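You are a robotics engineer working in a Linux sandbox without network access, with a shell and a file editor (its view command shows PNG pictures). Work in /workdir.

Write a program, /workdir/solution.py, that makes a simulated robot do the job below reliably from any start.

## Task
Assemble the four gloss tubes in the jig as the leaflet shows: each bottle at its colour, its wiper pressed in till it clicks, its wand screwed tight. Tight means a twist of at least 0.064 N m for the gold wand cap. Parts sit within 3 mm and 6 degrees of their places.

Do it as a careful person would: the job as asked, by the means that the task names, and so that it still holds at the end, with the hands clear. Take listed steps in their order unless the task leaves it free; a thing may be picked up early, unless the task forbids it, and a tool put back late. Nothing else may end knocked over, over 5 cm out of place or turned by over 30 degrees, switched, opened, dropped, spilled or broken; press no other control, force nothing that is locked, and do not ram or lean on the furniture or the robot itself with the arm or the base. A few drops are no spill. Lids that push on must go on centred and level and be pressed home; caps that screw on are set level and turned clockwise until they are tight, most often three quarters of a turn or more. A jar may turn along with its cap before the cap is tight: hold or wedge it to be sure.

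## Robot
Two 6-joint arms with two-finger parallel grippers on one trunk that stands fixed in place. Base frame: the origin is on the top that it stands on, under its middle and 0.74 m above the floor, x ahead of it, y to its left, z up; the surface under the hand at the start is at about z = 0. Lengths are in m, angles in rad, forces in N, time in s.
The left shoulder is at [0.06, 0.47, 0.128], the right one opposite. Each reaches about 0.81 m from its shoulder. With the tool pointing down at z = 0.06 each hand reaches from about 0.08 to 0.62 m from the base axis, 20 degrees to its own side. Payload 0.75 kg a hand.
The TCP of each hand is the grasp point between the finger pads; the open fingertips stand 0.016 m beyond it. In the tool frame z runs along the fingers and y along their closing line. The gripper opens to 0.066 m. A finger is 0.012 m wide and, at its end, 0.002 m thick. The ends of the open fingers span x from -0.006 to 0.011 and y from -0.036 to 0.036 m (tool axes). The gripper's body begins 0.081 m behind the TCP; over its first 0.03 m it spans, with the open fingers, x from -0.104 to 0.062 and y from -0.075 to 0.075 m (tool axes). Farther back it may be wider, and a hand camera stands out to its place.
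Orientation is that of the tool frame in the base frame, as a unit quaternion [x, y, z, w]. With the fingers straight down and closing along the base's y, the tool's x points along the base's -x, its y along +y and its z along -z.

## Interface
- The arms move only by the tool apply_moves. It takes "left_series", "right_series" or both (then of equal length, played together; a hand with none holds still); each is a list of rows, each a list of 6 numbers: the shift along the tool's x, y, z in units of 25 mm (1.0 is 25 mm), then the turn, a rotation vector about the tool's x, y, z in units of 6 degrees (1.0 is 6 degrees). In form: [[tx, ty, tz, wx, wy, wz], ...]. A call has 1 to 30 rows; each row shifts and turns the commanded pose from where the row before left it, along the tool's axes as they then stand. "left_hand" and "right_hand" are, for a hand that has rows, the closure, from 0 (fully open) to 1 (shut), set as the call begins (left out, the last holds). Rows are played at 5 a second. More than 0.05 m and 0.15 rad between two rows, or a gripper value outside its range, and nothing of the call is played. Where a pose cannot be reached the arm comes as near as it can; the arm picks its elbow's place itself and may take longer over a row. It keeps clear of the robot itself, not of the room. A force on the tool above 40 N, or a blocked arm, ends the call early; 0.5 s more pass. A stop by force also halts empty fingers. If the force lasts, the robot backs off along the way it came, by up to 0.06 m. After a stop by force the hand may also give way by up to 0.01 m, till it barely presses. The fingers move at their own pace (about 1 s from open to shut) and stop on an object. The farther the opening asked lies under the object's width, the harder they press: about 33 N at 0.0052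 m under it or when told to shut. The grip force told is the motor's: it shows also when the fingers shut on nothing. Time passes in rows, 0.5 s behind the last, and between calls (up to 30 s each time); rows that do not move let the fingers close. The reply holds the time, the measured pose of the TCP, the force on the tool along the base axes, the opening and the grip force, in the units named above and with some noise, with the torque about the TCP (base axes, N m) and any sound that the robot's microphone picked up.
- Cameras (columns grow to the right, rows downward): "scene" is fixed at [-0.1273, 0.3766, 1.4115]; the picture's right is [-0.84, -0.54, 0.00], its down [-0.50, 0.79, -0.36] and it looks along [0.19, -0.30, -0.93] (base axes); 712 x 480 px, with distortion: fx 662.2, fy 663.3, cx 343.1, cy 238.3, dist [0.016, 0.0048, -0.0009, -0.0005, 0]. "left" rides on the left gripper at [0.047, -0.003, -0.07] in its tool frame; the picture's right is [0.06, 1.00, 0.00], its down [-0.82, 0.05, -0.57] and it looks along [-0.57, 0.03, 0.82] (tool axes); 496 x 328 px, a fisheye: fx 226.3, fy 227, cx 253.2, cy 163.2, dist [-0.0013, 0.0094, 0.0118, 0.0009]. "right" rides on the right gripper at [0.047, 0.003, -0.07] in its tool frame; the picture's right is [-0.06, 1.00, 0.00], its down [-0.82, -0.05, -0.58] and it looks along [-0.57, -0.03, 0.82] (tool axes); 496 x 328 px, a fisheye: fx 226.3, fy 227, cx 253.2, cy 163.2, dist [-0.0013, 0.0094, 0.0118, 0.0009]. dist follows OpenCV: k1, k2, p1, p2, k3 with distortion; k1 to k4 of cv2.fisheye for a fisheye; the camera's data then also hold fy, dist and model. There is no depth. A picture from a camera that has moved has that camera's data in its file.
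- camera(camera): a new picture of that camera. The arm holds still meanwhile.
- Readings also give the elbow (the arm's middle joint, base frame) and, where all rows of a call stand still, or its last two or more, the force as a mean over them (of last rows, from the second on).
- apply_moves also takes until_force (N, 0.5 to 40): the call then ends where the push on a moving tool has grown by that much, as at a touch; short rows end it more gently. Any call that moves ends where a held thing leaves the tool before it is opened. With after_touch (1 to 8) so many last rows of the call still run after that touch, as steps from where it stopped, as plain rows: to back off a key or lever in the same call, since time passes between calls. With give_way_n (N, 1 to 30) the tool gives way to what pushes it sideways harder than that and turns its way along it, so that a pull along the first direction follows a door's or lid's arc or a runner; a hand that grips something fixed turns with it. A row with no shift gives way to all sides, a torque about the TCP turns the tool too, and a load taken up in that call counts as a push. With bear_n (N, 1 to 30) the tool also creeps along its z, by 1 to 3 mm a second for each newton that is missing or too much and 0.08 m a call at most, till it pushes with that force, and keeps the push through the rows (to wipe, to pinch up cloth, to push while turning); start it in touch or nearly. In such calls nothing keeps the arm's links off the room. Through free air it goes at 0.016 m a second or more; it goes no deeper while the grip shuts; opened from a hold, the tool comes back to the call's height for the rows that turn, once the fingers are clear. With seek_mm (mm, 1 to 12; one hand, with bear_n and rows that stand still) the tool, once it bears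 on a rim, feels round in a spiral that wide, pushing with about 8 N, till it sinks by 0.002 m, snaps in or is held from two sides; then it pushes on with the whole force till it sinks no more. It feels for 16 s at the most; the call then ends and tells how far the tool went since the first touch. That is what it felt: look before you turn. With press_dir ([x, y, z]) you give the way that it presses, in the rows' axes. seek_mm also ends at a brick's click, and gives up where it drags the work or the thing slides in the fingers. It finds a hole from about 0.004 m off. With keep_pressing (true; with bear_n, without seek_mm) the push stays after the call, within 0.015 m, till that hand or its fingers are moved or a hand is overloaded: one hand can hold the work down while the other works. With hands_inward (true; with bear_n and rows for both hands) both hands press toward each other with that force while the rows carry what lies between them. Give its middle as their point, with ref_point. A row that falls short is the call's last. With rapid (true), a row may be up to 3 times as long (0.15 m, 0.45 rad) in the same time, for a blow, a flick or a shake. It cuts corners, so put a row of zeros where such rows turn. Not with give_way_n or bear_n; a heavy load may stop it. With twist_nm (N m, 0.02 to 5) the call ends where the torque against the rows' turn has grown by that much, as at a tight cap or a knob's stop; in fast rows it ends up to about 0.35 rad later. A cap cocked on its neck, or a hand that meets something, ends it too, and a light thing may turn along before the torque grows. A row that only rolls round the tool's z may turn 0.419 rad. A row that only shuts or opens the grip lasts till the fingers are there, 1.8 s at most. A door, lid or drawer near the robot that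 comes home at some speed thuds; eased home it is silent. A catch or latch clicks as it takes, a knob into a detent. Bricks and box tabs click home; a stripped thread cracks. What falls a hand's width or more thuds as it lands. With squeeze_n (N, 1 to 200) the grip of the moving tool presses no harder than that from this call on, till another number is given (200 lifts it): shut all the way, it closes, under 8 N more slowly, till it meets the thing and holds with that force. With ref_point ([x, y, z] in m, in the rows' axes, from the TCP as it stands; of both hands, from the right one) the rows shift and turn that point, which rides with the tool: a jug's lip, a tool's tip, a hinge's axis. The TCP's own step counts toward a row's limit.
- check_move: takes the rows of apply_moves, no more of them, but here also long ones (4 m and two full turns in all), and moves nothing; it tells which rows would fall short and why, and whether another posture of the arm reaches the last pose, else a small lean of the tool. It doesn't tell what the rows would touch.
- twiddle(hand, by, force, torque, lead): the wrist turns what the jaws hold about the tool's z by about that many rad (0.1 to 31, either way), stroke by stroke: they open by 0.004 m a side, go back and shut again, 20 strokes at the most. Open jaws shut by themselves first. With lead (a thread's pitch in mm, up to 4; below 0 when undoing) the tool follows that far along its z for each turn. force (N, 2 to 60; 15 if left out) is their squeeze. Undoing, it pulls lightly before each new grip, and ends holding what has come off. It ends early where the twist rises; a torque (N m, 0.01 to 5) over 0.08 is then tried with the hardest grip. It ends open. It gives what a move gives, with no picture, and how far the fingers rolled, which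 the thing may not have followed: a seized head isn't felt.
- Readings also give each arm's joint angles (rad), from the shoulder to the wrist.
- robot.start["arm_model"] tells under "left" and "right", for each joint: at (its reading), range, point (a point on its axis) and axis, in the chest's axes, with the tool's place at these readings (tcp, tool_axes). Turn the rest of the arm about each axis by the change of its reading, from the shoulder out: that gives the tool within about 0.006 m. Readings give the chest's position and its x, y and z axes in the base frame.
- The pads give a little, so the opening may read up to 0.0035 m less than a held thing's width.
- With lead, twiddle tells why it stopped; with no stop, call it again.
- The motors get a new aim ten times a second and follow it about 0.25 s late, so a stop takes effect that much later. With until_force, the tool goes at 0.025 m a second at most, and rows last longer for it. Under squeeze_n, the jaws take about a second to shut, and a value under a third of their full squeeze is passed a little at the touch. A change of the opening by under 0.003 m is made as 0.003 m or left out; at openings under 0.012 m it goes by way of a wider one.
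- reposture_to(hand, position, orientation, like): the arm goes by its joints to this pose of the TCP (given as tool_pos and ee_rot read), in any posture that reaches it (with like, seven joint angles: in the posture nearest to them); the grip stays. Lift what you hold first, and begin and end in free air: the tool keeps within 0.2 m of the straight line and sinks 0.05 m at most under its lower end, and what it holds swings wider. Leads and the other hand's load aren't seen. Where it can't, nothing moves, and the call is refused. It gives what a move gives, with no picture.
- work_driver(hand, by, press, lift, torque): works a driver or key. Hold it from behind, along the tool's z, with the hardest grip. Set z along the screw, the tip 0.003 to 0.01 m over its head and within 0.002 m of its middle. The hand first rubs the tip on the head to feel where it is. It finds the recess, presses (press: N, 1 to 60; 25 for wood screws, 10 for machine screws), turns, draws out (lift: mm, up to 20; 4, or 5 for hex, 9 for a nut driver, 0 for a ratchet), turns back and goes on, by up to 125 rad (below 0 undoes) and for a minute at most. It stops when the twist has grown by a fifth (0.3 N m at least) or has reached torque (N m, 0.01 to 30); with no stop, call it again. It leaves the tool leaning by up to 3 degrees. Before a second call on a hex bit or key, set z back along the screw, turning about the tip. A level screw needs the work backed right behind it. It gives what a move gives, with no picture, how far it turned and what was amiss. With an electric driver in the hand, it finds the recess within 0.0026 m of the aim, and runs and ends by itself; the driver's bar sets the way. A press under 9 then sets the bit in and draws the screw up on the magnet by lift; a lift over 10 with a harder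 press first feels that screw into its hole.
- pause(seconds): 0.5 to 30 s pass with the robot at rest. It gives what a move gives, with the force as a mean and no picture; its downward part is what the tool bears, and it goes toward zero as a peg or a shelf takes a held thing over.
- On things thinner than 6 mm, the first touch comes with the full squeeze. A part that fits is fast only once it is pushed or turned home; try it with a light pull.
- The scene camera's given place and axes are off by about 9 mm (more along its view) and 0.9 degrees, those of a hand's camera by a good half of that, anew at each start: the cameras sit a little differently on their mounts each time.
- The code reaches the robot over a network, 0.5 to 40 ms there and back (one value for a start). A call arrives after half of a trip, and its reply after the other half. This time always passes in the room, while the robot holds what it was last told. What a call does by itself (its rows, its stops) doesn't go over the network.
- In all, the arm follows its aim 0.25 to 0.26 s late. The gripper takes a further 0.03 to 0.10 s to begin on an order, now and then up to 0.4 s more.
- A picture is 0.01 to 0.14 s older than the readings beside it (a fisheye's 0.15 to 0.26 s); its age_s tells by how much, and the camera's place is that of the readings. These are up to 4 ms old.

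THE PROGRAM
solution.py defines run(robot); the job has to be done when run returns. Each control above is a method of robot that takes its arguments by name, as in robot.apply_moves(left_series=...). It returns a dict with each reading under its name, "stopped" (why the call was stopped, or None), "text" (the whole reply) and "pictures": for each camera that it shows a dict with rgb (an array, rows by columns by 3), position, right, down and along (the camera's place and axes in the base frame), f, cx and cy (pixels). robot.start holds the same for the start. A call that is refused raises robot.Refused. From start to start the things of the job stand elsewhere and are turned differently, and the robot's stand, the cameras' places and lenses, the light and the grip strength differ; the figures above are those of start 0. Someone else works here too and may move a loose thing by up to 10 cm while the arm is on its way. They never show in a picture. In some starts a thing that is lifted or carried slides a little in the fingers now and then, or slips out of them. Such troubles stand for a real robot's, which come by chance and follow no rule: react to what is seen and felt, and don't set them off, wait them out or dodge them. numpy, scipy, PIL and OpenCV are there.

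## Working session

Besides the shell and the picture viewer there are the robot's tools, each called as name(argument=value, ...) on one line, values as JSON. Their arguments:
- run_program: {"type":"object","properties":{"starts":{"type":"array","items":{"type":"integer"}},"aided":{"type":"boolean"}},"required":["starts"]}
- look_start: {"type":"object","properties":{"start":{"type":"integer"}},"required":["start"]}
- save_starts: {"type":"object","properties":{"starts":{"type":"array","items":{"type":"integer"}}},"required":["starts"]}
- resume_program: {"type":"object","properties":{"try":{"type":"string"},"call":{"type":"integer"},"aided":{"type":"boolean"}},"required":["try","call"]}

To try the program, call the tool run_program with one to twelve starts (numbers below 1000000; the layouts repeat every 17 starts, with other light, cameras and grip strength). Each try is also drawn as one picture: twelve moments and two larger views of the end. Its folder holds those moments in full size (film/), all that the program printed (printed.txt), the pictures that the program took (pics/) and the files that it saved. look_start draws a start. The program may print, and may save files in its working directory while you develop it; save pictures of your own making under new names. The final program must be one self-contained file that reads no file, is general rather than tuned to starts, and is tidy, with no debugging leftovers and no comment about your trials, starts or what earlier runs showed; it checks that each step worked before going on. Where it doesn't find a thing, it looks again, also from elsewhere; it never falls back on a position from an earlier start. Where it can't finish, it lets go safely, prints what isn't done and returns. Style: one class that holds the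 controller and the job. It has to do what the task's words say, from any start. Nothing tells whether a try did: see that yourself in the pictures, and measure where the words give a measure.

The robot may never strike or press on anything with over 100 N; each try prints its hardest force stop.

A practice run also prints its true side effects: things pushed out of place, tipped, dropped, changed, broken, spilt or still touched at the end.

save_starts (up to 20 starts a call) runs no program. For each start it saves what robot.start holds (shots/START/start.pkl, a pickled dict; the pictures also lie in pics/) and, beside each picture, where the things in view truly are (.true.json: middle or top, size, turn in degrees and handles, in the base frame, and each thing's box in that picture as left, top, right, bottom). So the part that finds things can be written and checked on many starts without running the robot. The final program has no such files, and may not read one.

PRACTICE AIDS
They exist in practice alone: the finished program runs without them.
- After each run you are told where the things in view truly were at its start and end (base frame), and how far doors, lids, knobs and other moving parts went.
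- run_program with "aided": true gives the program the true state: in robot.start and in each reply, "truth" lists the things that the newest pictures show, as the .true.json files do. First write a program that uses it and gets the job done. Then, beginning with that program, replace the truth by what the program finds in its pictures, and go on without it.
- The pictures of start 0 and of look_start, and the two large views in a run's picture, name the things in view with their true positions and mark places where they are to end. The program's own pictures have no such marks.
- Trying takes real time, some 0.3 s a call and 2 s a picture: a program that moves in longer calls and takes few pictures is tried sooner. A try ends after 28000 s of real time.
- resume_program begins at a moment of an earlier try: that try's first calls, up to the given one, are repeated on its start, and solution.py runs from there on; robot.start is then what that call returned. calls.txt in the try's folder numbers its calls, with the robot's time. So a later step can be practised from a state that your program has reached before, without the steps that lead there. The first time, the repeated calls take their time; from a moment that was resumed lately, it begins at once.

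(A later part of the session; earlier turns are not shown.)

```bash
cd /workdir && ls && wc -l src/* && cat build.sh && cat src/00_head.py src/10_geom.py
```

```text
an1.py
an2.py
an3.py
an4.py
build.sh
calib.pkl
cam.py
core.py
ctl.py
data.py
dev.py
dev_old.py
e2.py
e3.py
e4.py
ed.py
explib.py
fake.py
finger.pkl
fingerfit.py
fk2.py
j0.py
jigfit.py
kin.py
lg.sh
mem.txt
mk.sh
p1.py
p2.py
p3.py
pics
rp.py
runs
s1.py
shots
solution.py
src
src_old
start0
t1.py
t10.py
t11.py
t12.py
t13.py
t14.py
t15.py
t2.py
t3.py
t4.py
t5.py
t6.py
t7.py
t8.py
t9.py
truth.py
u1.py
u2.py
u3.py
u4.py
u5.py
u6.py
u7.py
u8.py
util.py
v1.py
v2.py
v3.py
v4.py
v5.py
v6.py
v7.py
v8.py
v9.py
viz
vz.py
w1.py
w2.py
w3.py
w4.py
w5.py
w6.py
w7.py
   23 src/00_head.py
  169 src/10_geom.py
  182 src/20_world.py
  268 src/30_vision.py
  296 src/50_motion.py
  209 src/60_seeing.py
  338 src/70_job.py
 1485 total
#!/bin/bash
cd /workdir; cat src/*.py > core.py
if [ -n "$1" ]; then cat core.py dev.py "$@" > solution.py; else cp core.py solution.py; fi
"""Assembles four lip-gloss tubes in a jig: bottles, then wipers, then wands.

Lengths are in metres and angles in radians. A pose is a 4 x 4 matrix in the base frame.
A part's z axis points the way that is up in the finished tube.
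"""
import collections
import contextlib
import itertools
import re
from types import SimpleNamespace as Record

import cv2
import numpy as np
from numpy.linalg import inv, norm
from scipy.optimize import least_squares
from scipy.spatial.transform import Rotation

MM = 0.001
DEG = np.pi / 180
MM_DEG = np.array([MM] * 3 + [DEG] * 3)  # units of a shift and a turn
UP = np.array([0.0, 0.0, 1.0])
X, Y, Z = 0, 1, 2


# ---------------------------------------------------------------- geometry (all of it takes batches)

def unit(v):
    return v / (norm(v, axis=-1, keepdims=True) + 1e-12)


def turn(axis, angle):
    """Rotation about a coordinate axis."""
    angle = np.asarray(angle, float)
    i, j = (axis + 1) % 3, (axis + 2) % 3
    R = np.zeros(angle.shape + (3, 3))
    R[..., axis, axis] = 1
    R[..., i, i] = R[..., j, j] = np.cos(angle)
    R[..., j, i], R[..., i, j] = np.sin(angle), -np.sin(angle)
    return R


def rot(vector):
    return Rotation.from_rotvec(vector).as_matrix()


def rotvec(R):
    return Rotation.from_matrix(R).as_rotvec()


def pose(position=(0, 0, 0), R=np.eye(3)):
    position = np.asarray(position, float)
    T = np.zeros(np.broadcast_shapes(position.shape[:-1], R.shape[:-2]) + (4, 4))
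    T[..., :3, :3], T[..., :3, 3], T[..., 3, 3] = R, position, 1
    return T


def place(T, points):
    """Points given in the frame T, in the frame that T is given in."""
    return np.asarray(points, float) @ np.swapaxes(T[..., :3, :3], -1, -2) + T[..., None, :3, 3]


def spot(T, point):
    return place(T, [point])[..., 0, :]


def raised(T, height):
    return pose(T[..., :3, 3] + np.multiply.outer(height, UP), T[..., :3, :3])


def levelled(T):
    """A pose as it would be flat on the mat."""
    return pose(T[:3, 3] * [1, 1, 0], turn(Z, np.arctan2(T[1, 0], T[0, 0])))


def between(A, B, step=10 * MM):
    """Poses on the straight way from A (left out) to B."""
    shift, twist = B[:3, 3] - A[:3, 3], rotvec(A[:3, :3].T @ B[:3, :3])
    count = int(max(norm(shift) / step, norm(twist) / 0.1)) + 1
    share = np.arange(1, count + 1)[:, None] / count
    return pose(A[:3, 3] + share * shift, A[:3, :3] @ rot(share * twist))


def grid(*axes):
    return np.array(list(itertools.product(*axes)), float)


def yaws(step, end=360, begin=0):
    return pose(R=turn(Z, np.arange(begin, end, step) * DEG))


def root(matrix):
    values, vectors = np.linalg.eigh(matrix)
    return (vectors * np.sqrt(np.maximum(values, 0))).T


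# ---------------------------------------------------------------- the arms

SIDE = {"left": 1, "right": -1}
OTHER = {"left": "right", "right": "left"}
SHOULDER = {hand: np.array([0.06, 0.47 * side, 0.128]) for hand, side in SIDE.items()}
UPPER_ARM, FOREARM, HAND, ELBOW_BEND = np.hypot(0.3, 0.06), 0.3, 0.2, np.arctan2(0.06, 0.3)
FLANGE_TO_TOOL = turn(Y, np.pi / 2)
TOOL_DOWN = turn(Y, np.pi)
JOINT_LOW = np.array([-2.8, -1.6, 0.5, -2.85, 0.35, -2.97])  # off the stops and the singular postures
JOINT_HIGH = np.array([2.8, 1.1, 2.85, 2.85, 2.08, 2.97])
FULL_OPENING = 66 * MM
PAD = np.array([3.5, 0, 16]) * MM  # the middle of the fingertips' ends, in the tool frame
CAMERA_MOUNT = {"left": pose([0.0475, -0.0029, -0.0703], rot([-0.48971, -0.46059, 1.45974])),
                "right": pose([0.0475, 0.0029, -0.0703], rot([-0.46884, -0.4975, 1.57463]))}
# A finger's cross sections in mm: z, the range of x, the range of y beyond half the opening.
FINGER = np.array([[16, -1.5, 8.4, 0, 2], [9, -4, 10, 0.7, 5], [0, -7.5, 11.5, 1.6, 8.6], [-12, -12, 14, 2.8, 13.7],
                   [-26, -17, 19, 4.2, 19.5], [-42, -23, 24, 5.8, 26], [-62, -25, 25, 3, 32]])
# The rest of the hand as balls in mm: x, y, z, radius.
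HAND_BALLS = np.array([[0, y, -90, 27] for y in (-52, -26, 0, 26, 52)]
                      + [[50, 0, -78, 17], [35, 0, -102, 24], [-45, 0, -110, 26], [0, 0, -128, 42],
                         [0, 0, -165, 40], [0, 0, -200, 40], [-80, 0, -102, 32]]) * MM


def skeleton(hand, q):
    """Tool pose, elbow and wrist at the joint angles q."""
    side, q = -SIDE[hand], np.asarray(q, float)
    waist = turn(Z, side * q[..., 0])
    forearm = waist @ turn(Y, q[..., 1] + q[..., 2] - np.pi / 2)
    elbow = SHOULDER[hand] + UPPER_ARM * (waist @ turn(Y, q[..., 1] + ELBOW_BEND - np.pi / 2))[..., 0]
    wrist = elbow + FOREARM * forearm[..., 0]
    R = forearm @ turn(X, side * q[..., 3]) @ turn(Y, q[..., 4]) @ turn(X, side * q[..., 5]) @ FLANGE_TO_TOOL
    return pose(wrist + HAND * R[..., 2], R), elbow, wrist


def forward(hand, q):
    return skeleton(hand, q)[0]


def inverse(hand, T):
    """Joint angles for a tool pose; out of reach they show a straight elbow."""
    side = -SIDE[hand]
    x, y, z = np.moveaxis(T[..., :3, 3] - HAND * T[..., :3, 2] - SHOULDER[hand], -1, 0)
    cosine = (x * x + y * y + z * z - UPPER_ARM ** 2 - FOREARM ** 2) / (2 * UPPER_ARM * FOREARM)
    bend, waist = np.arccos(np.clip(cosine, -1, 1)), np.arctan2(y, x)
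    shoulder = (np.pi / 2 - ELBOW_BEND - np.arctan2(z, np.hypot(x, y))
                - np.arctan2(FOREARM * np.sin(bend), UPPER_ARM + FOREARM * np.cos(bend)))
    elbow = bend + ELBOW_BEND
    forearm = turn(Z, waist) @ turn(Y, shoulder + elbow - np.pi / 2)
    W = np.swapaxes(forearm, -1, -2) @ T[..., :3, :3] @ FLANGE_TO_TOOL.T
    return np.stack([side * waist, shoulder, elbow, side * np.arctan2(W[..., 1, 0], -W[..., 2, 0]),
                     np.arccos(np.clip(W[..., 0, 0], -1, 1)), side * np.arctan2(W[..., 0, 1], W[..., 0, 2])], -1)


def joint_room(q):
    return np.minimum(q - JOINT_LOW, JOINT_HIGH - q).min(-1)


def finger_corners(opening):
    """The corners of both fingers' cross sections in the tool frame, by finger and section."""
    one = np.array([grid(s[1:3], s[3:5], s[:1]) for s in FINGER]) * MM + [0, opening / 2, 0]
    return np.array([one * [1, -1, 1], one])


def finger_points(opening):
    """Points all over both fingers."""
    corners = finger_corners(opening)
    rings = np.concatenate([corners, (corners[:, :, :2] + corners[:, :, 2:]) / 2], 2)
    return np.concatenate([rings, (rings[:, 1:] + rings[:, :-1]) / 2], 1).reshape(-1, 3)


def arm_balls(hand, q, balls):
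    """Centres and radii of balls that cover the hand and the arm, after those given in the tool frame."""
    T, elbow, wrist = skeleton(hand, q)
    balls = np.vstack([balls, HAND_BALLS])
    links = [elbow + share * (wrist - elbow) for share in np.linspace(0, 0.85, 7)]
    links += [elbow + share * (SHOULDER[hand] - elbow) for share in (0.15, 0.3, 0.45)]
    centres = np.concatenate([place(T, balls[:, :3]), np.stack(links, -2)], -2)
    return centres, np.r_[balls[:, 3], np.full(len(links), 35 * MM)]


def self_clearance(hand, q):
    """Room between the forearm and the block that stands out from the back of the hand."""
    T, elbow, wrist = skeleton(hand, q)
    block, along = spot(T, HAND_BALLS[-1, :3]) - wrist, unit(elbow - wrist)
    nearest = along * np.maximum(np.sum(block * along, -1, keepdims=True), 0)
    return norm(block - nearest, axis=-1) - 55 * MM


def shoulder_load(hand, q):
    """Rough gravity torque on the shoulder, which its friction grows with."""
    T, elbow, wrist = skeleton(hand, q)
    reach = norm((np.array([wrist, spot(T, [0, 0, -0.1])]) - SHOULDER[hand])[:, :2], axis=1)
    return 2.3 * np.sin(q[1] + ELBOW_BEND) + reach @ [4.6, 7.1]



PARKED = {hand: inverse(hand, pose([0.27, 0.36 * side, 0.24], turn(Z, -0.5 * side) @ TOOL_DOWN)) for hand, side in SIDE.items()}
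```

```bash
cd /workdir && cat src/20_world.py
```

```text
# ---------------------------------------------------------------- the things (sizes in mm)

def solid(lower, upper, cue=None, spacing=2.0):
    """A convex piece between two rings of corners, whose outline shows in pictures as a step in one cue."""
    lower, upper = corners = np.array([lower, upper], float) * MM
    low, high = corners.min((0, 1)), corners.max((0, 1))
    after, top = np.roll(lower, -1, 0), np.tile(UP, (len(lower), 1))
    sides = unit(np.cross(after - lower, upper - lower))
    edges = []
    for rows in ((lower, after, sides, -top), (upper, np.roll(upper, -1, 0), sides, top),
                 (lower, upper, sides, np.roll(sides, 1, 0))):
        for a, b, one, two in zip(*rows):
            count = round(norm(b - a) / MM / spacing + 0.3) if cue else 0
            edges += [(a + (b - a) * (i + 0.5) / count, unit(b - a), one, two) for i in range(count)]
    normals = np.vstack([sides, -top[0], top[0]])
    return Record(cue=cue, edges=np.reshape(edges, (-1, 4, 3)), normals=normals, round=len(lower) > 4,
                  levels=np.sum(normals * np.vstack([lower, lower[0], upper[0]]), 1),
                  middle=(low + high) / 2, half=(high - low) / 2)


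def oblong(x, y, z):
    return [(x[0], y[0], z), (x[1], y[0], z), (x[1], y[1], z), (x[0], y[1], z)]


def block(x, y, z, cue=None, **options):
    return solid(oblong(x, y, z[0]), oblong(x, y, z[1]), cue, **options)


def drum(radius, z, cue=None, lower_radius=None):
    ring = 1.004 * turn(Z, np.arange(24) * 15 * DEG)[:, :, 0]
    return solid(ring * (lower_radius or radius) + z[0] * UP, ring * radius + z[1] * UP, cue)


def moved(pieces, shift):
    return [Record(cue=piece.cue, edges=piece.edges + np.outer([1, 0, 0, 0], shift), normals=piece.normals, round=piece.round,
                   levels=piece.levels + piece.normals @ shift, middle=piece.middle + shift, half=piece.half)
            for piece in pieces]


def distance(points, pieces, T):
    """How far points are from a thing."""
    local, gaps = (points - T[:3, 3]) @ T[:3, :3], []
    for piece in pieces:
        if piece.round:
            x, y, z = np.moveaxis(local - piece.middle, -1, 0)
            outside = np.stack([np.hypot(x, y), np.abs(z)], -1) - piece.half[1:]
        else:
            outside = local @ piece.normals.T - piece.levels
        gaps.append(norm(np.maximum(outside, 0), axis=-1) + np.minimum(outside.max(-1), 0))
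    return np.min(gaps, 0)


def balls_around(pieces, T):
    """Balls (centre, radius) that cover a slender thing."""
    balls = np.array([[*(piece.middle + share * piece.half * UP), norm(piece.half[:1 if piece.round else 2])]
                      for piece in pieces for share in (-1, 0, 1)])
    return np.c_[place(T, balls[:, :3]), balls[:, 3]]


COLOURS = ("purple", "orange", "red", "pink")
POCKET_Y = dict(zip(COLOURS, (-87, -29, 29, 87)))
POCKETS = {colour: np.array([8, y, 10]) * MM for colour, y in POCKET_Y.items()}  # their floors, in the jig's frame
TENT = oblong((-94, 96), (-210, 210), 0), oblong((42, 48), (-210, 210), 265)
SHAPES = {
    "jig": [block((-33, 33), (-120, 120), (0, 34)),
            block((-33, 33), (-120, 120), (33.9, 34), "bright", spacing=5)]
    + [block((-28.2, -13.5), (y - 16.5, y + 16.5), (33.9, 34), colour, spacing=7) for colour, y in POCKET_Y.items()],
    "rack": [block((-57.5, 57.5), (-105, 105), (0, 8), "solid", spacing=10),
             block((27.5, 57.5), (-105, 105), (0, 68), "solid", spacing=10),
             block((27.5, 57.5), (-105, 105), (67.9, 68), "bright", spacing=10)],
    "board": [block((-60, 60), (-60, 60), (0, 16), "solid", spacing=8),
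              block((-60, 60), (-60, 60), (15.9, 16), "bright", spacing=8)],
    "leaflet": [solid(*TENT, "solid", spacing=16)],
    "wiper": [drum(6, (0, 11.3), "solid"), drum(7.9, (11.3, 12.5), "bright"), drum(5.25, (12.4, 12.5), "dark"),
              drum(3, (0, 0.1), "dark")],
    "wand": [drum(11, (0, 31), "gold"), drum(2.75, (-50, 0), "bright"), drum(2.75, (-56, -50), "bright", 1)],
    **{colour: [block((-11.8, 11.8), (-11.8, 11.8), (0, 62), colour, spacing=3), drum(7.9, (62, 73), colour),
                drum(6.15, (72.9, 73), "dark")] for colour in COLOURS}}
# What a search goes by: of the leaflet only the front edge stands out against the mat.
TEMPLATES = {**SHAPES, "leaflet": [solid(*TENT), block((-94, -30), (-213, 213), (0, 0.1), "solid", spacing=16)]}
NAMES = {**{kind: kind for kind in SHAPES}, **{colour: colour + " bottle" for colour in COLOURS}}
FURNITURE = ("jig", "rack", "board", "leaflet")
LEVELS = {"rack": (8, 68), "board": (6, 16), "jig": (34,)}  # the heights at which things may rest on them
FIXTURES = [block((-250, 45), (-45, 45), (0, 800))]  # the mast and the arms' feet
FIXTURES += [block(x, (y - half, y + half), (0, top)) for y in (-470, 470)
             for x, half, top in (((-45, 150), 100, 25), ((-5, 125), 65, 110))]
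UNSEEN = [block((-300, 800), (-700, 700), (0, 105)), block((400, 800), (-250, 350), (0, 200)),
          block((440, 800), (-250, 350), (0, 270))]  # where things may be before they have been seen
AREA = np.array([[-0.1, -0.58], [0.66, 0.58]])  # the corners of the part of the mat that the arms work over


def resting(kind):
    """The ways in which a thing can rest at height 0 with its main piece over the origin, each in all its turns."""
    def stance(tilt, height, turns):
        R = turn(Y, tilt * DEG)
        return turns @ pose(height * MM * UP - R @ SHAPES[kind][0].middle * [1, 1, 0], R)

    if kind == "wiper":
        return [stance(0, 0, yaws(360)), stance(80, 5.9, yaws(20)), stance(180, 12.5, yaws(360))]
    if kind == "wand":
        return [stance(90, 11, yaws(6)), stance(0, 0, yaws(360))]
    if kind in COLOURS:
        return [stance(0, 0, yaws(15, 90)), stance(90, 12, yaws(10))]
    return [stance(0, 0, {"board": yaws(4, 90), "leaflet": yaws(3, 60, -60)}.get(kind, yaws(4)))]


def middle(kind, T):
    return spot(T, SHAPES[kind][0].middle)


def look_alikes(kind, T):
    """A pose and those that can be mistaken for it: a wiper on its side looks much the same whichever way it points."""
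    if kind != "wiper" or abs(T[2, 2]) > 0.7:
        return T[None]
    return pose(middle(kind, T)) @ yaws(30) @ pose(-middle(kind, T)) @ T


def supported(kind, T, stance):
    """A measured pose, put back to the height and the tilt of the stance that it was found in."""
    heading = rotvec(T[:3, :3] @ stance[:3, :3].T)[2]
    return pose(middle(kind, T) * [1, 1, 0], turn(Z, heading)) @ pose(-middle(kind, stance) * [1, 1, 0]) @ stance


def rests_on(centre, level, furniture):
    """Whether a thing with its middle here can rest at a level: borne by the mat or by furniture, and not buried in it."""
    def gap(height):
        return min((distance(np.r_[centre[:2], height], *thing) for thing in furniture), default=np.inf)

    return gap(centre[2]) > 2 * MM and (gap(level - 2 * MM) < MM if level else gap(4 * MM) > -3 * MM)


def pad_pieces(opening):
    """The parts of the fingers whose outline the hand's camera sees."""
    def ring(side, z, x_low, x_high, *y):
        return oblong((x_low, x_high), sorted(side * (np.array(y) + opening / 2 / MM)), z)

    sections = (((-12, -11.75, 13.95, 2.8, 13.7), (16, -1.5, 8.4, 0, 2)), ((-40, -22, 0, 5.6, 14), (-12, -11.75, 5, 2.8, 9)))
    return [solid(ring(side, *lower), ring(side, *upper), "dark") for lower, upper in sections for side in (1, -1)]


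# ---------------------------------------------------------------- how the parts are handled

EMPTY, BOTTLE_IN, WIPER_IN, WIPER_HOME, WAND_IN, TIGHT = range(6)  # the stages of a tube
TO_DO = ("its bottle is not in the jig", "it has no wiper", "its wiper has not clicked home", "it has no wand",
         "its wand is not screwed tight")
WIPER_TOP, CAP_TOP, PITCH = 12.5 * MM, 31 * MM, 3 * MM


def parts_of(colour, stage):
    """The parts of a tube at a stage, with their heights over the pocket's floor."""
    parts = [(colour, 0), ("wiper", (63 if stage == WIPER_IN else 62) * MM), ("wand", (69 if stage == WAND_IN else 63) * MM)]
    return parts[:(0, 1, 2, 2, 3, 3)[stage]]


def assembled(parts):
    return [piece for kind, height in parts for piece in moved(SHAPES[kind], height * UP)]


def holds(leans, heights, depth, width, openings, cost=0.0):
    """Ways to take a part: the fingers lean against its axis, which they meet at a height and reach past by a depth."""
    return [Record(tool=pose(height * MM * UP, turn(Y, lean * DEG) @ TOOL_DOWN) @ pose(depth * MM * UP - PAD), cost=cost,
                   point=PAD - depth * MM * UP, width=width * MM, opening=opening * MM)
            for lean in leans for height in heights for opening in openings]


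# For each kind: its holds, the step of its symmetry, its squeeze, its lowest point, how far the fingers must rise to be
# clear of it, and its heights over its seat: where it enters, where it is felt on the way down, where it may be let go.
HANDLING = {
    "wiper": Record(holds=holds((0, 15, 30), [11.9], 5, 16, (32, 25)) + holds((50, 62), [11.9], 4, 16, (32, 25), 0.3)
                    + holds((125, 140), [5.5], 2, 12, (30,), 1),
                    step=15, squeeze=15, foot=0, clear=15 * MM, entry=10 * MM, way_in=np.array([5, 1]) * MM, home=6.5 * MM),
    "wand": Record(holds=holds((0, 61, 70, 84), [16], 6, 22, (38, 29)) + holds((61, 78), (9, 23), 6, 22, (36, 29), 0.5)
                   + holds((100, 118), [16], 6, 22, (36, 29), 1) + holds((90, 112), [-10], 4, 5.5, [13], 2)
                   + holds((66, 90, 114), (-21, -34), 4, 5.5, [13], 2.5),
                   step=15, squeeze=200, foot=-56 * MM, clear=28 * MM, entry=62 * MM,
                   way_in=np.array([56, 50, 36, 20, 8, -1]) * MM, home=10 * MM),
    **dict.fromkeys(COLOURS, Record(
        holds=holds((0, -14), [55], 7, 24, (44, 34)) + holds([28], [55], 7, 24, (44, 34), 0.2)
        + holds((45, 60, 80), [51], 7, 24, (44, 34), 0.4),
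        step=90, squeeze=200, foot=0, clear=35 * MM, entry=24 * MM, way_in=np.array([18, 12, 4, -3]) * MM, home=8 * MM))}
```

```bash
cd /workdir && cat src/30_vision.py
```

```text
# ---------------------------------------------------------------- pictures

MAT_COLOUR = np.array([0.62, 1.0, 0.82])
# How things look once the mat has its colour: the logs of red and of blue over green, then the spread along and
# across the way from grey to there.
TINTS = {"mat": (-0.48, -0.2, 0.14, 0.06), "plain": (0.0, -0.03, 0.08, 0.06), "purple": (0.6, 0.85, 0.35, 0.14),
         "orange": (0.62, -0.75, 0.4, 0.13), "red": (1.35, 0.1, 0.35, 0.14), "pink": (0.5, 0.2, 0.14, 0.08),
         "gold": (0.22, -1.2, 0.5, 0.16)}
SHADES = np.array([[0.3, 0.59, 0.11], [0.14, -0.12, -0.02], [-0.05, -0.09, 0.14]], "f4").T  # colour edges are less true
CUES = (*COLOURS, "gold", "solid", "bright", "dark")
ONE = 64  # images are kept as small integers, in which this stands for 1


def blur(image, sigma):
    return cv2.GaussianBlur(image, (0, 0), sigma)


def sample(image, pixels):
    """An image's values at pixels in any arrangement; nothing outside it."""
    flat = pixels.reshape(-1, 2).astype("f4")
    rows = np.resize(flat, (len(flat) // 512 + 1, 512, 2))
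    values = cv2.remap(image, rows, None, cv2.INTER_LINEAR, borderMode=cv2.BORDER_CONSTANT)
    return values.reshape(-1, *image.shape[2:])[:len(flat)].reshape(pixels.shape[:-1] + image.shape[2:]) / np.float32(ONE)


def mat_colour(pictures):
    """The colour of the green mat as a camera shows it."""
    rgb = np.vstack([blur(picture["rgb"], 1.5)[::4, ::4].reshape(-1, 3) for picture in pictures]) + 1.0
    green = rgb[(rgb[:, 1] > 1.15 * rgb[:, 0]) & (rgb[:, 1] > rgb[:, 2]) & (rgb[:, 1] > 60)]
    return np.median(green / green[:, 1:2], 0)


def cue_images(rgb):
    """For each cue, how much of it every pixel has."""
    logs = np.log(blur(rgb, 0.8) + 6)
    tint = logs[..., ::2] - logs[..., 1:2]
    odds = {}
    for name, (red, blue, along, across) in TINTS.items():
        way, off = unit(np.array([red, blue], "f4")), tint - np.array([red, blue], "f4")
        odds[name] = (1 + ((off @ way / along) ** 2 + (off[..., ::-1] @ (way * [1, -1]) / across) ** 2) / 6) ** -4
    total = sum(odds.values()) + 0.01
    light = blur(rgb, 0.6).mean(2)
    lit = np.clip(light / 15 - 1.5, 0, 1)
    cues = {name: odd / total * lit for name, odd in odds.items()}
    level = 1.5 * np.log1p(light / 20)
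    cues.update(solid=1 - cues["mat"], bright=level, dark=4 - level)
    return np.array([np.clip(cues[name] * ONE + 0.5, 0, 255).astype("u1") for name in CUES])


def picture_of(picture, balance):
    """A picture's lens, its shades in linear light, and its cues."""
    rgb = (picture["rgb"] * balance).astype("f4")
    shades = blur(np.minimum(rgb / 255, 1.4) ** 2.2 @ SHADES, 0.7) * 240 * ONE
    return dict(lens=picture, shades=shades.astype("i2"), cues=cue_images(rgb))


def project(view, points):
    """Where points show in a fisheye picture."""
    lens, T = view.lens, view.pose.astype(points.dtype)
    x, y, z = np.moveaxis((points - T[:3, 3]) @ T[:3, :3], -1, 0)
    radius = np.sqrt(x * x + y * y) + 1e-9
    angle = np.minimum(np.arctan2(radius, z), 1.5)
    scale = angle * np.polyval(np.array([*lens["dist"][::-1], 1], points.dtype), angle * angle) / radius
    return np.stack([x * scale * lens["f"] + lens["cx"], y * scale * lens["fy"] + lens["cy"]], -1)


def clear_pixels(view, mount, opening):
    """The pixels inside the lens's circle that the fingers don't cover."""
    clear = np.zeros(view.shades.shape[:2], "u1")
    cv2.circle(clear, (round(view.lens["cx"]), round(view.lens["cy"])), 245, ONE, -1)
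    clear[:3], clear[-3:], clear[:, :3], clear[:, -3:] = 0, 0, 0, 0
    for finger in project(Record(lens=view.lens, pose=mount), finger_corners(opening)):
        for pair in zip(finger, finger[1:]):
            cv2.fillConvexPoly(clear, cv2.convexHull(np.vstack(pair).round().astype("i4")), 0)
    return cv2.erode(clear, np.ones((3, 3)))


def hidden(points, eye, things):
    """Which points lie behind (or inside) things, each given as its pieces and its pose."""
    covered = np.zeros(len(points), bool)
    for pieces, T in things:
        ends = (np.vstack([points, eye]) - T[:3, 3]) @ T[:3, :3]
        for piece in pieces:
            heights = ends @ piece.normals.T - piece.levels + 0.3 * MM
            if piece.half[2] > 0.3 * MM and heights.min(0).max() < 0:
                here, there = heights[:-1], heights[-1]
                crossing = here / (here - there + 1e-12)
                enter = np.where(here > 0, np.where(there > 0, 2, crossing), 0).max(1)
                covered |= enter < np.where(there > 0, crossing, 1).min(1)
    return covered


def outline(view, pieces, T, others=()):
    """Points of the pieces' outlines that a view shows: in the thing's frame, in the picture, the outward directions
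    there, and their cues."""
    edges = np.vstack([piece.edges for piece in pieces])
    cues = np.concatenate([[CUES.index(piece.cue)] * len(piece.edges) for piece in pieces if piece.cue])
    sight = spot(inv(T), view.pose[:3, 3]) - edges[:, 0]
    rim = np.sum(sight * edges[:, 2], 1) * np.sum(sight * edges[:, 3], 1) < 0
    edges, cues = edges[rim], cues[rim]
    points = place(T, edges[:, 0])
    pixels = project(view, points)
    along, out = (project(view, points + MM * way @ T[:3, :3].T) - pixels for way in (edges[:, 1], edges[:, 2] + edges[:, 3]))
    normals = unit(along)[:, ::-1] * [1, -1]
    normals *= np.sign(np.sum(normals * out, 1, keepdims=True))
    shown = ((sample(view.clear, pixels + 2 * normals) * sample(view.clear, pixels - 2 * normals) > 0.9)
             & ~hidden(points, view.pose[:3, 3], [(pieces, T), *others]))
    return edges[shown, 0], pixels[shown], normals[shown], cues[shown]


def find_edges(view, pixels, normals, cues, reach):
    """Looks along each outward direction for the place where the cue falls. Gives the way there, and how clear it is."""
    steps = np.arange(-reach - 2, reach + 2.1, 0.5)
    line = pixels[:, None] + steps[:, None] * normals[:, None]
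    beside = [line + side * normals[:, None, ::-1] * [1, -1] for side in (-0.7, 0.7)]
    layer = cues[:, None, None] * [0, view.cues.shape[1]]
    cue = sum(sample(view.cues.reshape(-1, view.cues.shape[2]), points + layer) for points in beside) / 2
    shades = sum(sample(view.shades, points) for points in beside) / 2
    clear = sample(view.clear, line)
    fall = (cue[:, 1:-7] - cue[:, 7:-1]) * clear[:, 1:-7] * clear[:, 7:-1]
    slope = norm(shades[:, 3:-5] - shades[:, 5:-3], axis=-1)
    steps = steps[4:-4]
    best = np.argmax(np.clip(fall, 0, 0.6) * np.sqrt(slope) * np.exp(-0.5 * (steps / reach) ** 2), 1)[:, None]
    weights = np.maximum(slope - 0.6 * np.take_along_axis(slope, best, 1), 0) * (np.abs(steps - steps[best]) < 1.6)
    clarity = np.clip(np.take_along_axis(fall, best, 1)[:, 0] / 0.15 - 0.5, 0, 1)
    return weights @ steps / (weights.sum(1) + 1e-9), clarity * (np.abs(steps[best[:, 0]]) < reach)


def nudged(T, frame, step):
    return frame @ pose(step[..., :3], rot(step[..., 3:])) @ inv(frame) @ T


def fit(views, pieces, T, spread, frame=None, reaches=(6, 4, 3, 2, 2), others=(), sway=0.01):
    """Moves a thing till its outline lies on the pictures' edges.

    It may shift and turn by about `spread`, in the axes of `frame`, and each picture may shift by `sway` pixels.
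    The result tells the pose, how well it is known, how many points of the outline show, and what share found an edge.
    """
    frame = pose(T[:3, 3]) if frame is None else frame
    prior = np.diag(np.r_[spread, [sway] * 2 * len(views)] ** -2.0)
    step = np.zeros(len(prior))
    for reach in reaches:
        near = nudged(T, frame, step[:6] + 1e-4 * np.eye(7, 6))
        rows = []
        for view, shift in zip(views, np.eye(len(prior))[6:].reshape(len(views), 2, -1)):
            points, pixels, normals, cues = outline(view, pieces, near[6], others)
            J = normals @ shift
            J[:, :6] = np.sum((project(view, place(near[:6], points)) - pixels) * normals, -1).T / 1e-4
            rows.append((J, *find_edges(view, pixels + shift @ step, normals, cues, reach)))
        J, gaps, clarity = map(np.concatenate, zip(*rows))
        change = np.zeros(len(prior))
        for scale in np.geomspace(reach / 1.5, max(reach / 4, 0.7), 5):
            weights = 0.5 * clarity / (1 + ((gaps - J @ change) / scale) ** 2) ** 2
            known = J.T @ (J * weights[:, None])
            change = np.linalg.solve(known + prior, J.T @ (weights * gaps) - prior @ step)
        step += change
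    found = clarity * (np.abs(gaps - J @ change) < 1.1)
    return Record(pose=nudged(T, frame, step[:6]), known=known[:6, :6], shown=len(gaps), share=found.sum() / (len(gaps) + 5))


def plan_of(views, points, cues):
    """The cues at points of the room, as a mean over the views that counts the near ones most."""
    total = np.zeros((len(cues) + 1,) + points.shape[:-1], "f4")
    for view in views:
        squares = np.sum((points - view.pose[:3, 3].astype("f4")) ** 2, -1)
        near = squares < 0.42 ** 2
        if near.any():
            pixels = project(view, points[near])
            weight = sample(view.clear, pixels) * (0.04 / squares[near]) ** 3
            total[:, near] += [weight * sample(view.cues[CUES.index(cue)], pixels) for cue in cues] + [weight]
    return dict(zip(cues, total[:-1] / np.where(total[-1] > 1e-3, total[-1], np.nan)))


def sweep(views, pieces, stances, centre, extent, cell, count):
    """Slides a thing's outline from above over plans of an area, in each stance. Gives the most telling poses."""
    cues = sorted({"solid", *(piece.cue for piece in pieces if piece.cue)})
    rim = int(max(np.abs(place(stances, piece.edges[:, 0])[..., :2]).max(initial=0) for piece in pieces) / cell) + 4
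    nx, ny = (np.asarray(extent) / cell).astype(int)
    floor = np.moveaxis(np.mgrid[-nx - rim:nx + rim + 1, -ny - rim:ny + rim + 1, 0:1][..., 0], 0, -1) * cell + [*centre[:2], 0]
    plans, best, which = {}, np.zeros((2 * nx + 1, 2 * ny + 1), "f4"), 0

    def shifted(cue, point):
        layer = round(point[2] / (2 * cell))
        if layer not in plans:
            plans[layer] = plan_of(views, (floor + UP * layer * 2 * cell).astype("f4"), cues)
        i, j = np.round(point[:2] / cell).astype(int) + rim
        return plans[layer][cue][i:i + 2 * nx + 1, j:j + 2 * ny + 1]

    for number, T in enumerate(stances):
        marks = []
        for piece in pieces:
            edges = piece.edges @ T[:3, :3].T
            edges = edges[(edges[:, 2, 2] > 0.01) != (edges[:, 3, 2] > 0.01)]
            edges = edges[~hidden(edges[:, 0] + T[:3, 3], T[:3, 3] + 10 * UP, [(pieces, T)])]
            if len(edges) > 7 and np.linalg.eigvalsh(np.cov(edges[:, 0, :2].T))[0] > (1.6 * MM) ** 2:
                edges = edges[np.linspace(0, len(edges) - 1, min(len(edges), 16)).astype(int)]
                points, outward = edges[:, 0] + T[:3, 3], unit((edges[:, 2] + edges[:, 3]) * [1, 1, 0]) * cell * 0.8
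                fall = sum(np.fmin(np.fmax(shifted(piece.cue, point - out) - shifted(piece.cue, point + out), 0), 0.5)
                           for point, out in zip(points, outward)) / len(points)
                inside = 0.7 * points[::2] + 0.3 * np.r_[spot(T, piece.middle)[:2], points[:, 2].mean()]
                fill = sum(np.fmin(shifted(piece.cue if piece.cue in TINTS else "solid", point), 1) for point in inside) / len(inside)
                marks.append(np.sqrt(fall) * fill)
        score = (sum(marks) / len(marks)) ** 2 * (0.5 + 0.5 * np.min(marks, 0) / (np.max(marks, 0) + 1e-6))
        best, which = np.maximum(score, best), np.where(score > best, number, which)
    peaks = np.argwhere((best == cv2.dilate(best, np.ones((7, 7)))) & (best > 0.04))
    peaks = sorted(map(tuple, peaks), key=lambda peak: -best[peak])[:count]
    return [(best[peak], pose(floor[rim:, rim:][peak]) @ stances[which[peak]]) for peak in peaks]


def best_views(views, pieces, T, others, count=5):
    """The views that show a thing best."""
    points = place(T, np.vstack([piece.edges[::7, 0] for piece in pieces]))
    worth = [np.mean(sample(view.clear, project(view, points)) * ~hidden(points, view.pose[:3, 3], others))
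             / norm(view.pose[:3, 3] - T[:3, 3]) ** 2 for view in views]
    return [views[i] for i in np.argsort(worth)[::-1][:count] if worth[i] > 0]


def best_fit(views, pieces, starts, spread, point, **options):
    """The best of the fits from several first guesses, each turning about a point of the thing."""
    return max((fit(views, pieces, T, spread, pose(spot(T, point)), **options) for T in starts), key=lambda found: found.share)


def fit_mount(hand, views):
    """Where a camera sits on its hand, from the open fingers, which stay put while the background changes."""
    rgb = np.percentile([view.lens["rgb"] for view in views], 80, axis=0)
    view = Record(**picture_of({**views[0].lens, "rgb": rgb}, 1), pose=CAMERA_MOUNT[hand], clear=np.full(rgb.shape[:2], ONE, "u1"))
    pieces, spread = pad_pieces(FULL_OPENING), np.array([5 * MM] * 3 + [0.35 * DEG] * 3)
    found = max((fit([view], pieces, pose(shift), spread, view.pose, (12, 8, 5, 3, 2, 2))
                 for shift in grid(*[(-6 * MM, 0, 6 * MM)] * 3)), key=lambda found: found.share)
    return Record(pose=inv(found.pose) @ view.pose, weight=root(found.known + np.diag(spread ** -2)), share=found.share)


def sight_jig(view, centre, extent):
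    """The jig as a single picture shows it to its camera, or None."""
    for _, T in sweep([view], SHAPES["jig"], yaws(5), centre, extent, 6 * MM, 1):
        found = fit([view], SHAPES["jig"], T, [15 * MM] * 3 + [4 * DEG] * 3, reaches=(10, 7, 5, 3, 2, 2))
        if found.share > 0.7 and found.shown > 100:
            doubt = inv(found.known + np.eye(6)) + np.diag([0.3 * MM] * 3 + [0.1 * DEG] * 3) ** 2
            return Record(hand=view.hand, joints=view.joints, camera=view.pose, pose=found.pose, weight=root(inv(doubt)),
                          worth=found.share * found.shown)
    return None


def adjust(sightings, mounts):
    """The joints' offsets, the cameras' mounts and the jig's pose that agree best with all sightings of the jig.

    Also tells for each hand how many of its sightings agree with them.
    """
    def unpack(x):
        arms = {hand: (y[:6], mounts[hand].pose @ pose(y[6:9], rot(y[9:]))) for hand, y in zip(SIDE, x[3:].reshape(2, 12))}
        return arms, pose([x[0], x[1], 0], turn(Z, x[2]))

    def misses(x):
        (arms, jig), rows = unpack(x), []
        for seen in sightings:
            offset, mount = arms[seen.hand]
            T = seen.camera @ inv(forward(seen.hand, seen.joints + offset) @ mount) @ jig
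            rows.append(seen.weight @ np.r_[T[:3, 3] - seen.pose[:3, 3], rotvec(T[:3, :3] @ seen.pose[:3, :3].T)])
        for hand, y in zip(SIDE, x[3:].reshape(2, 12)):
            rows += [y[:6] / [0.02, 0.02, 0.02, 0.06, 0.03, 0.06], mounts[hand].weight @ y[6:]]
        return np.concatenate(rows)

    T = max(sightings, key=lambda seen: seen.worth).pose
    result = least_squares(misses, np.r_[T[:2, 3], np.arctan2(T[1, 0], T[0, 0]), np.zeros(24)], loss="soft_l1", x_scale=0.01)
    agreeing = [seen.hand for seen, miss in zip(sightings, result.fun.reshape(-1, 6)) if norm(miss) < 7]
    return *unpack(result.x), {hand: agreeing.count(hand) for hand in SIDE}
```

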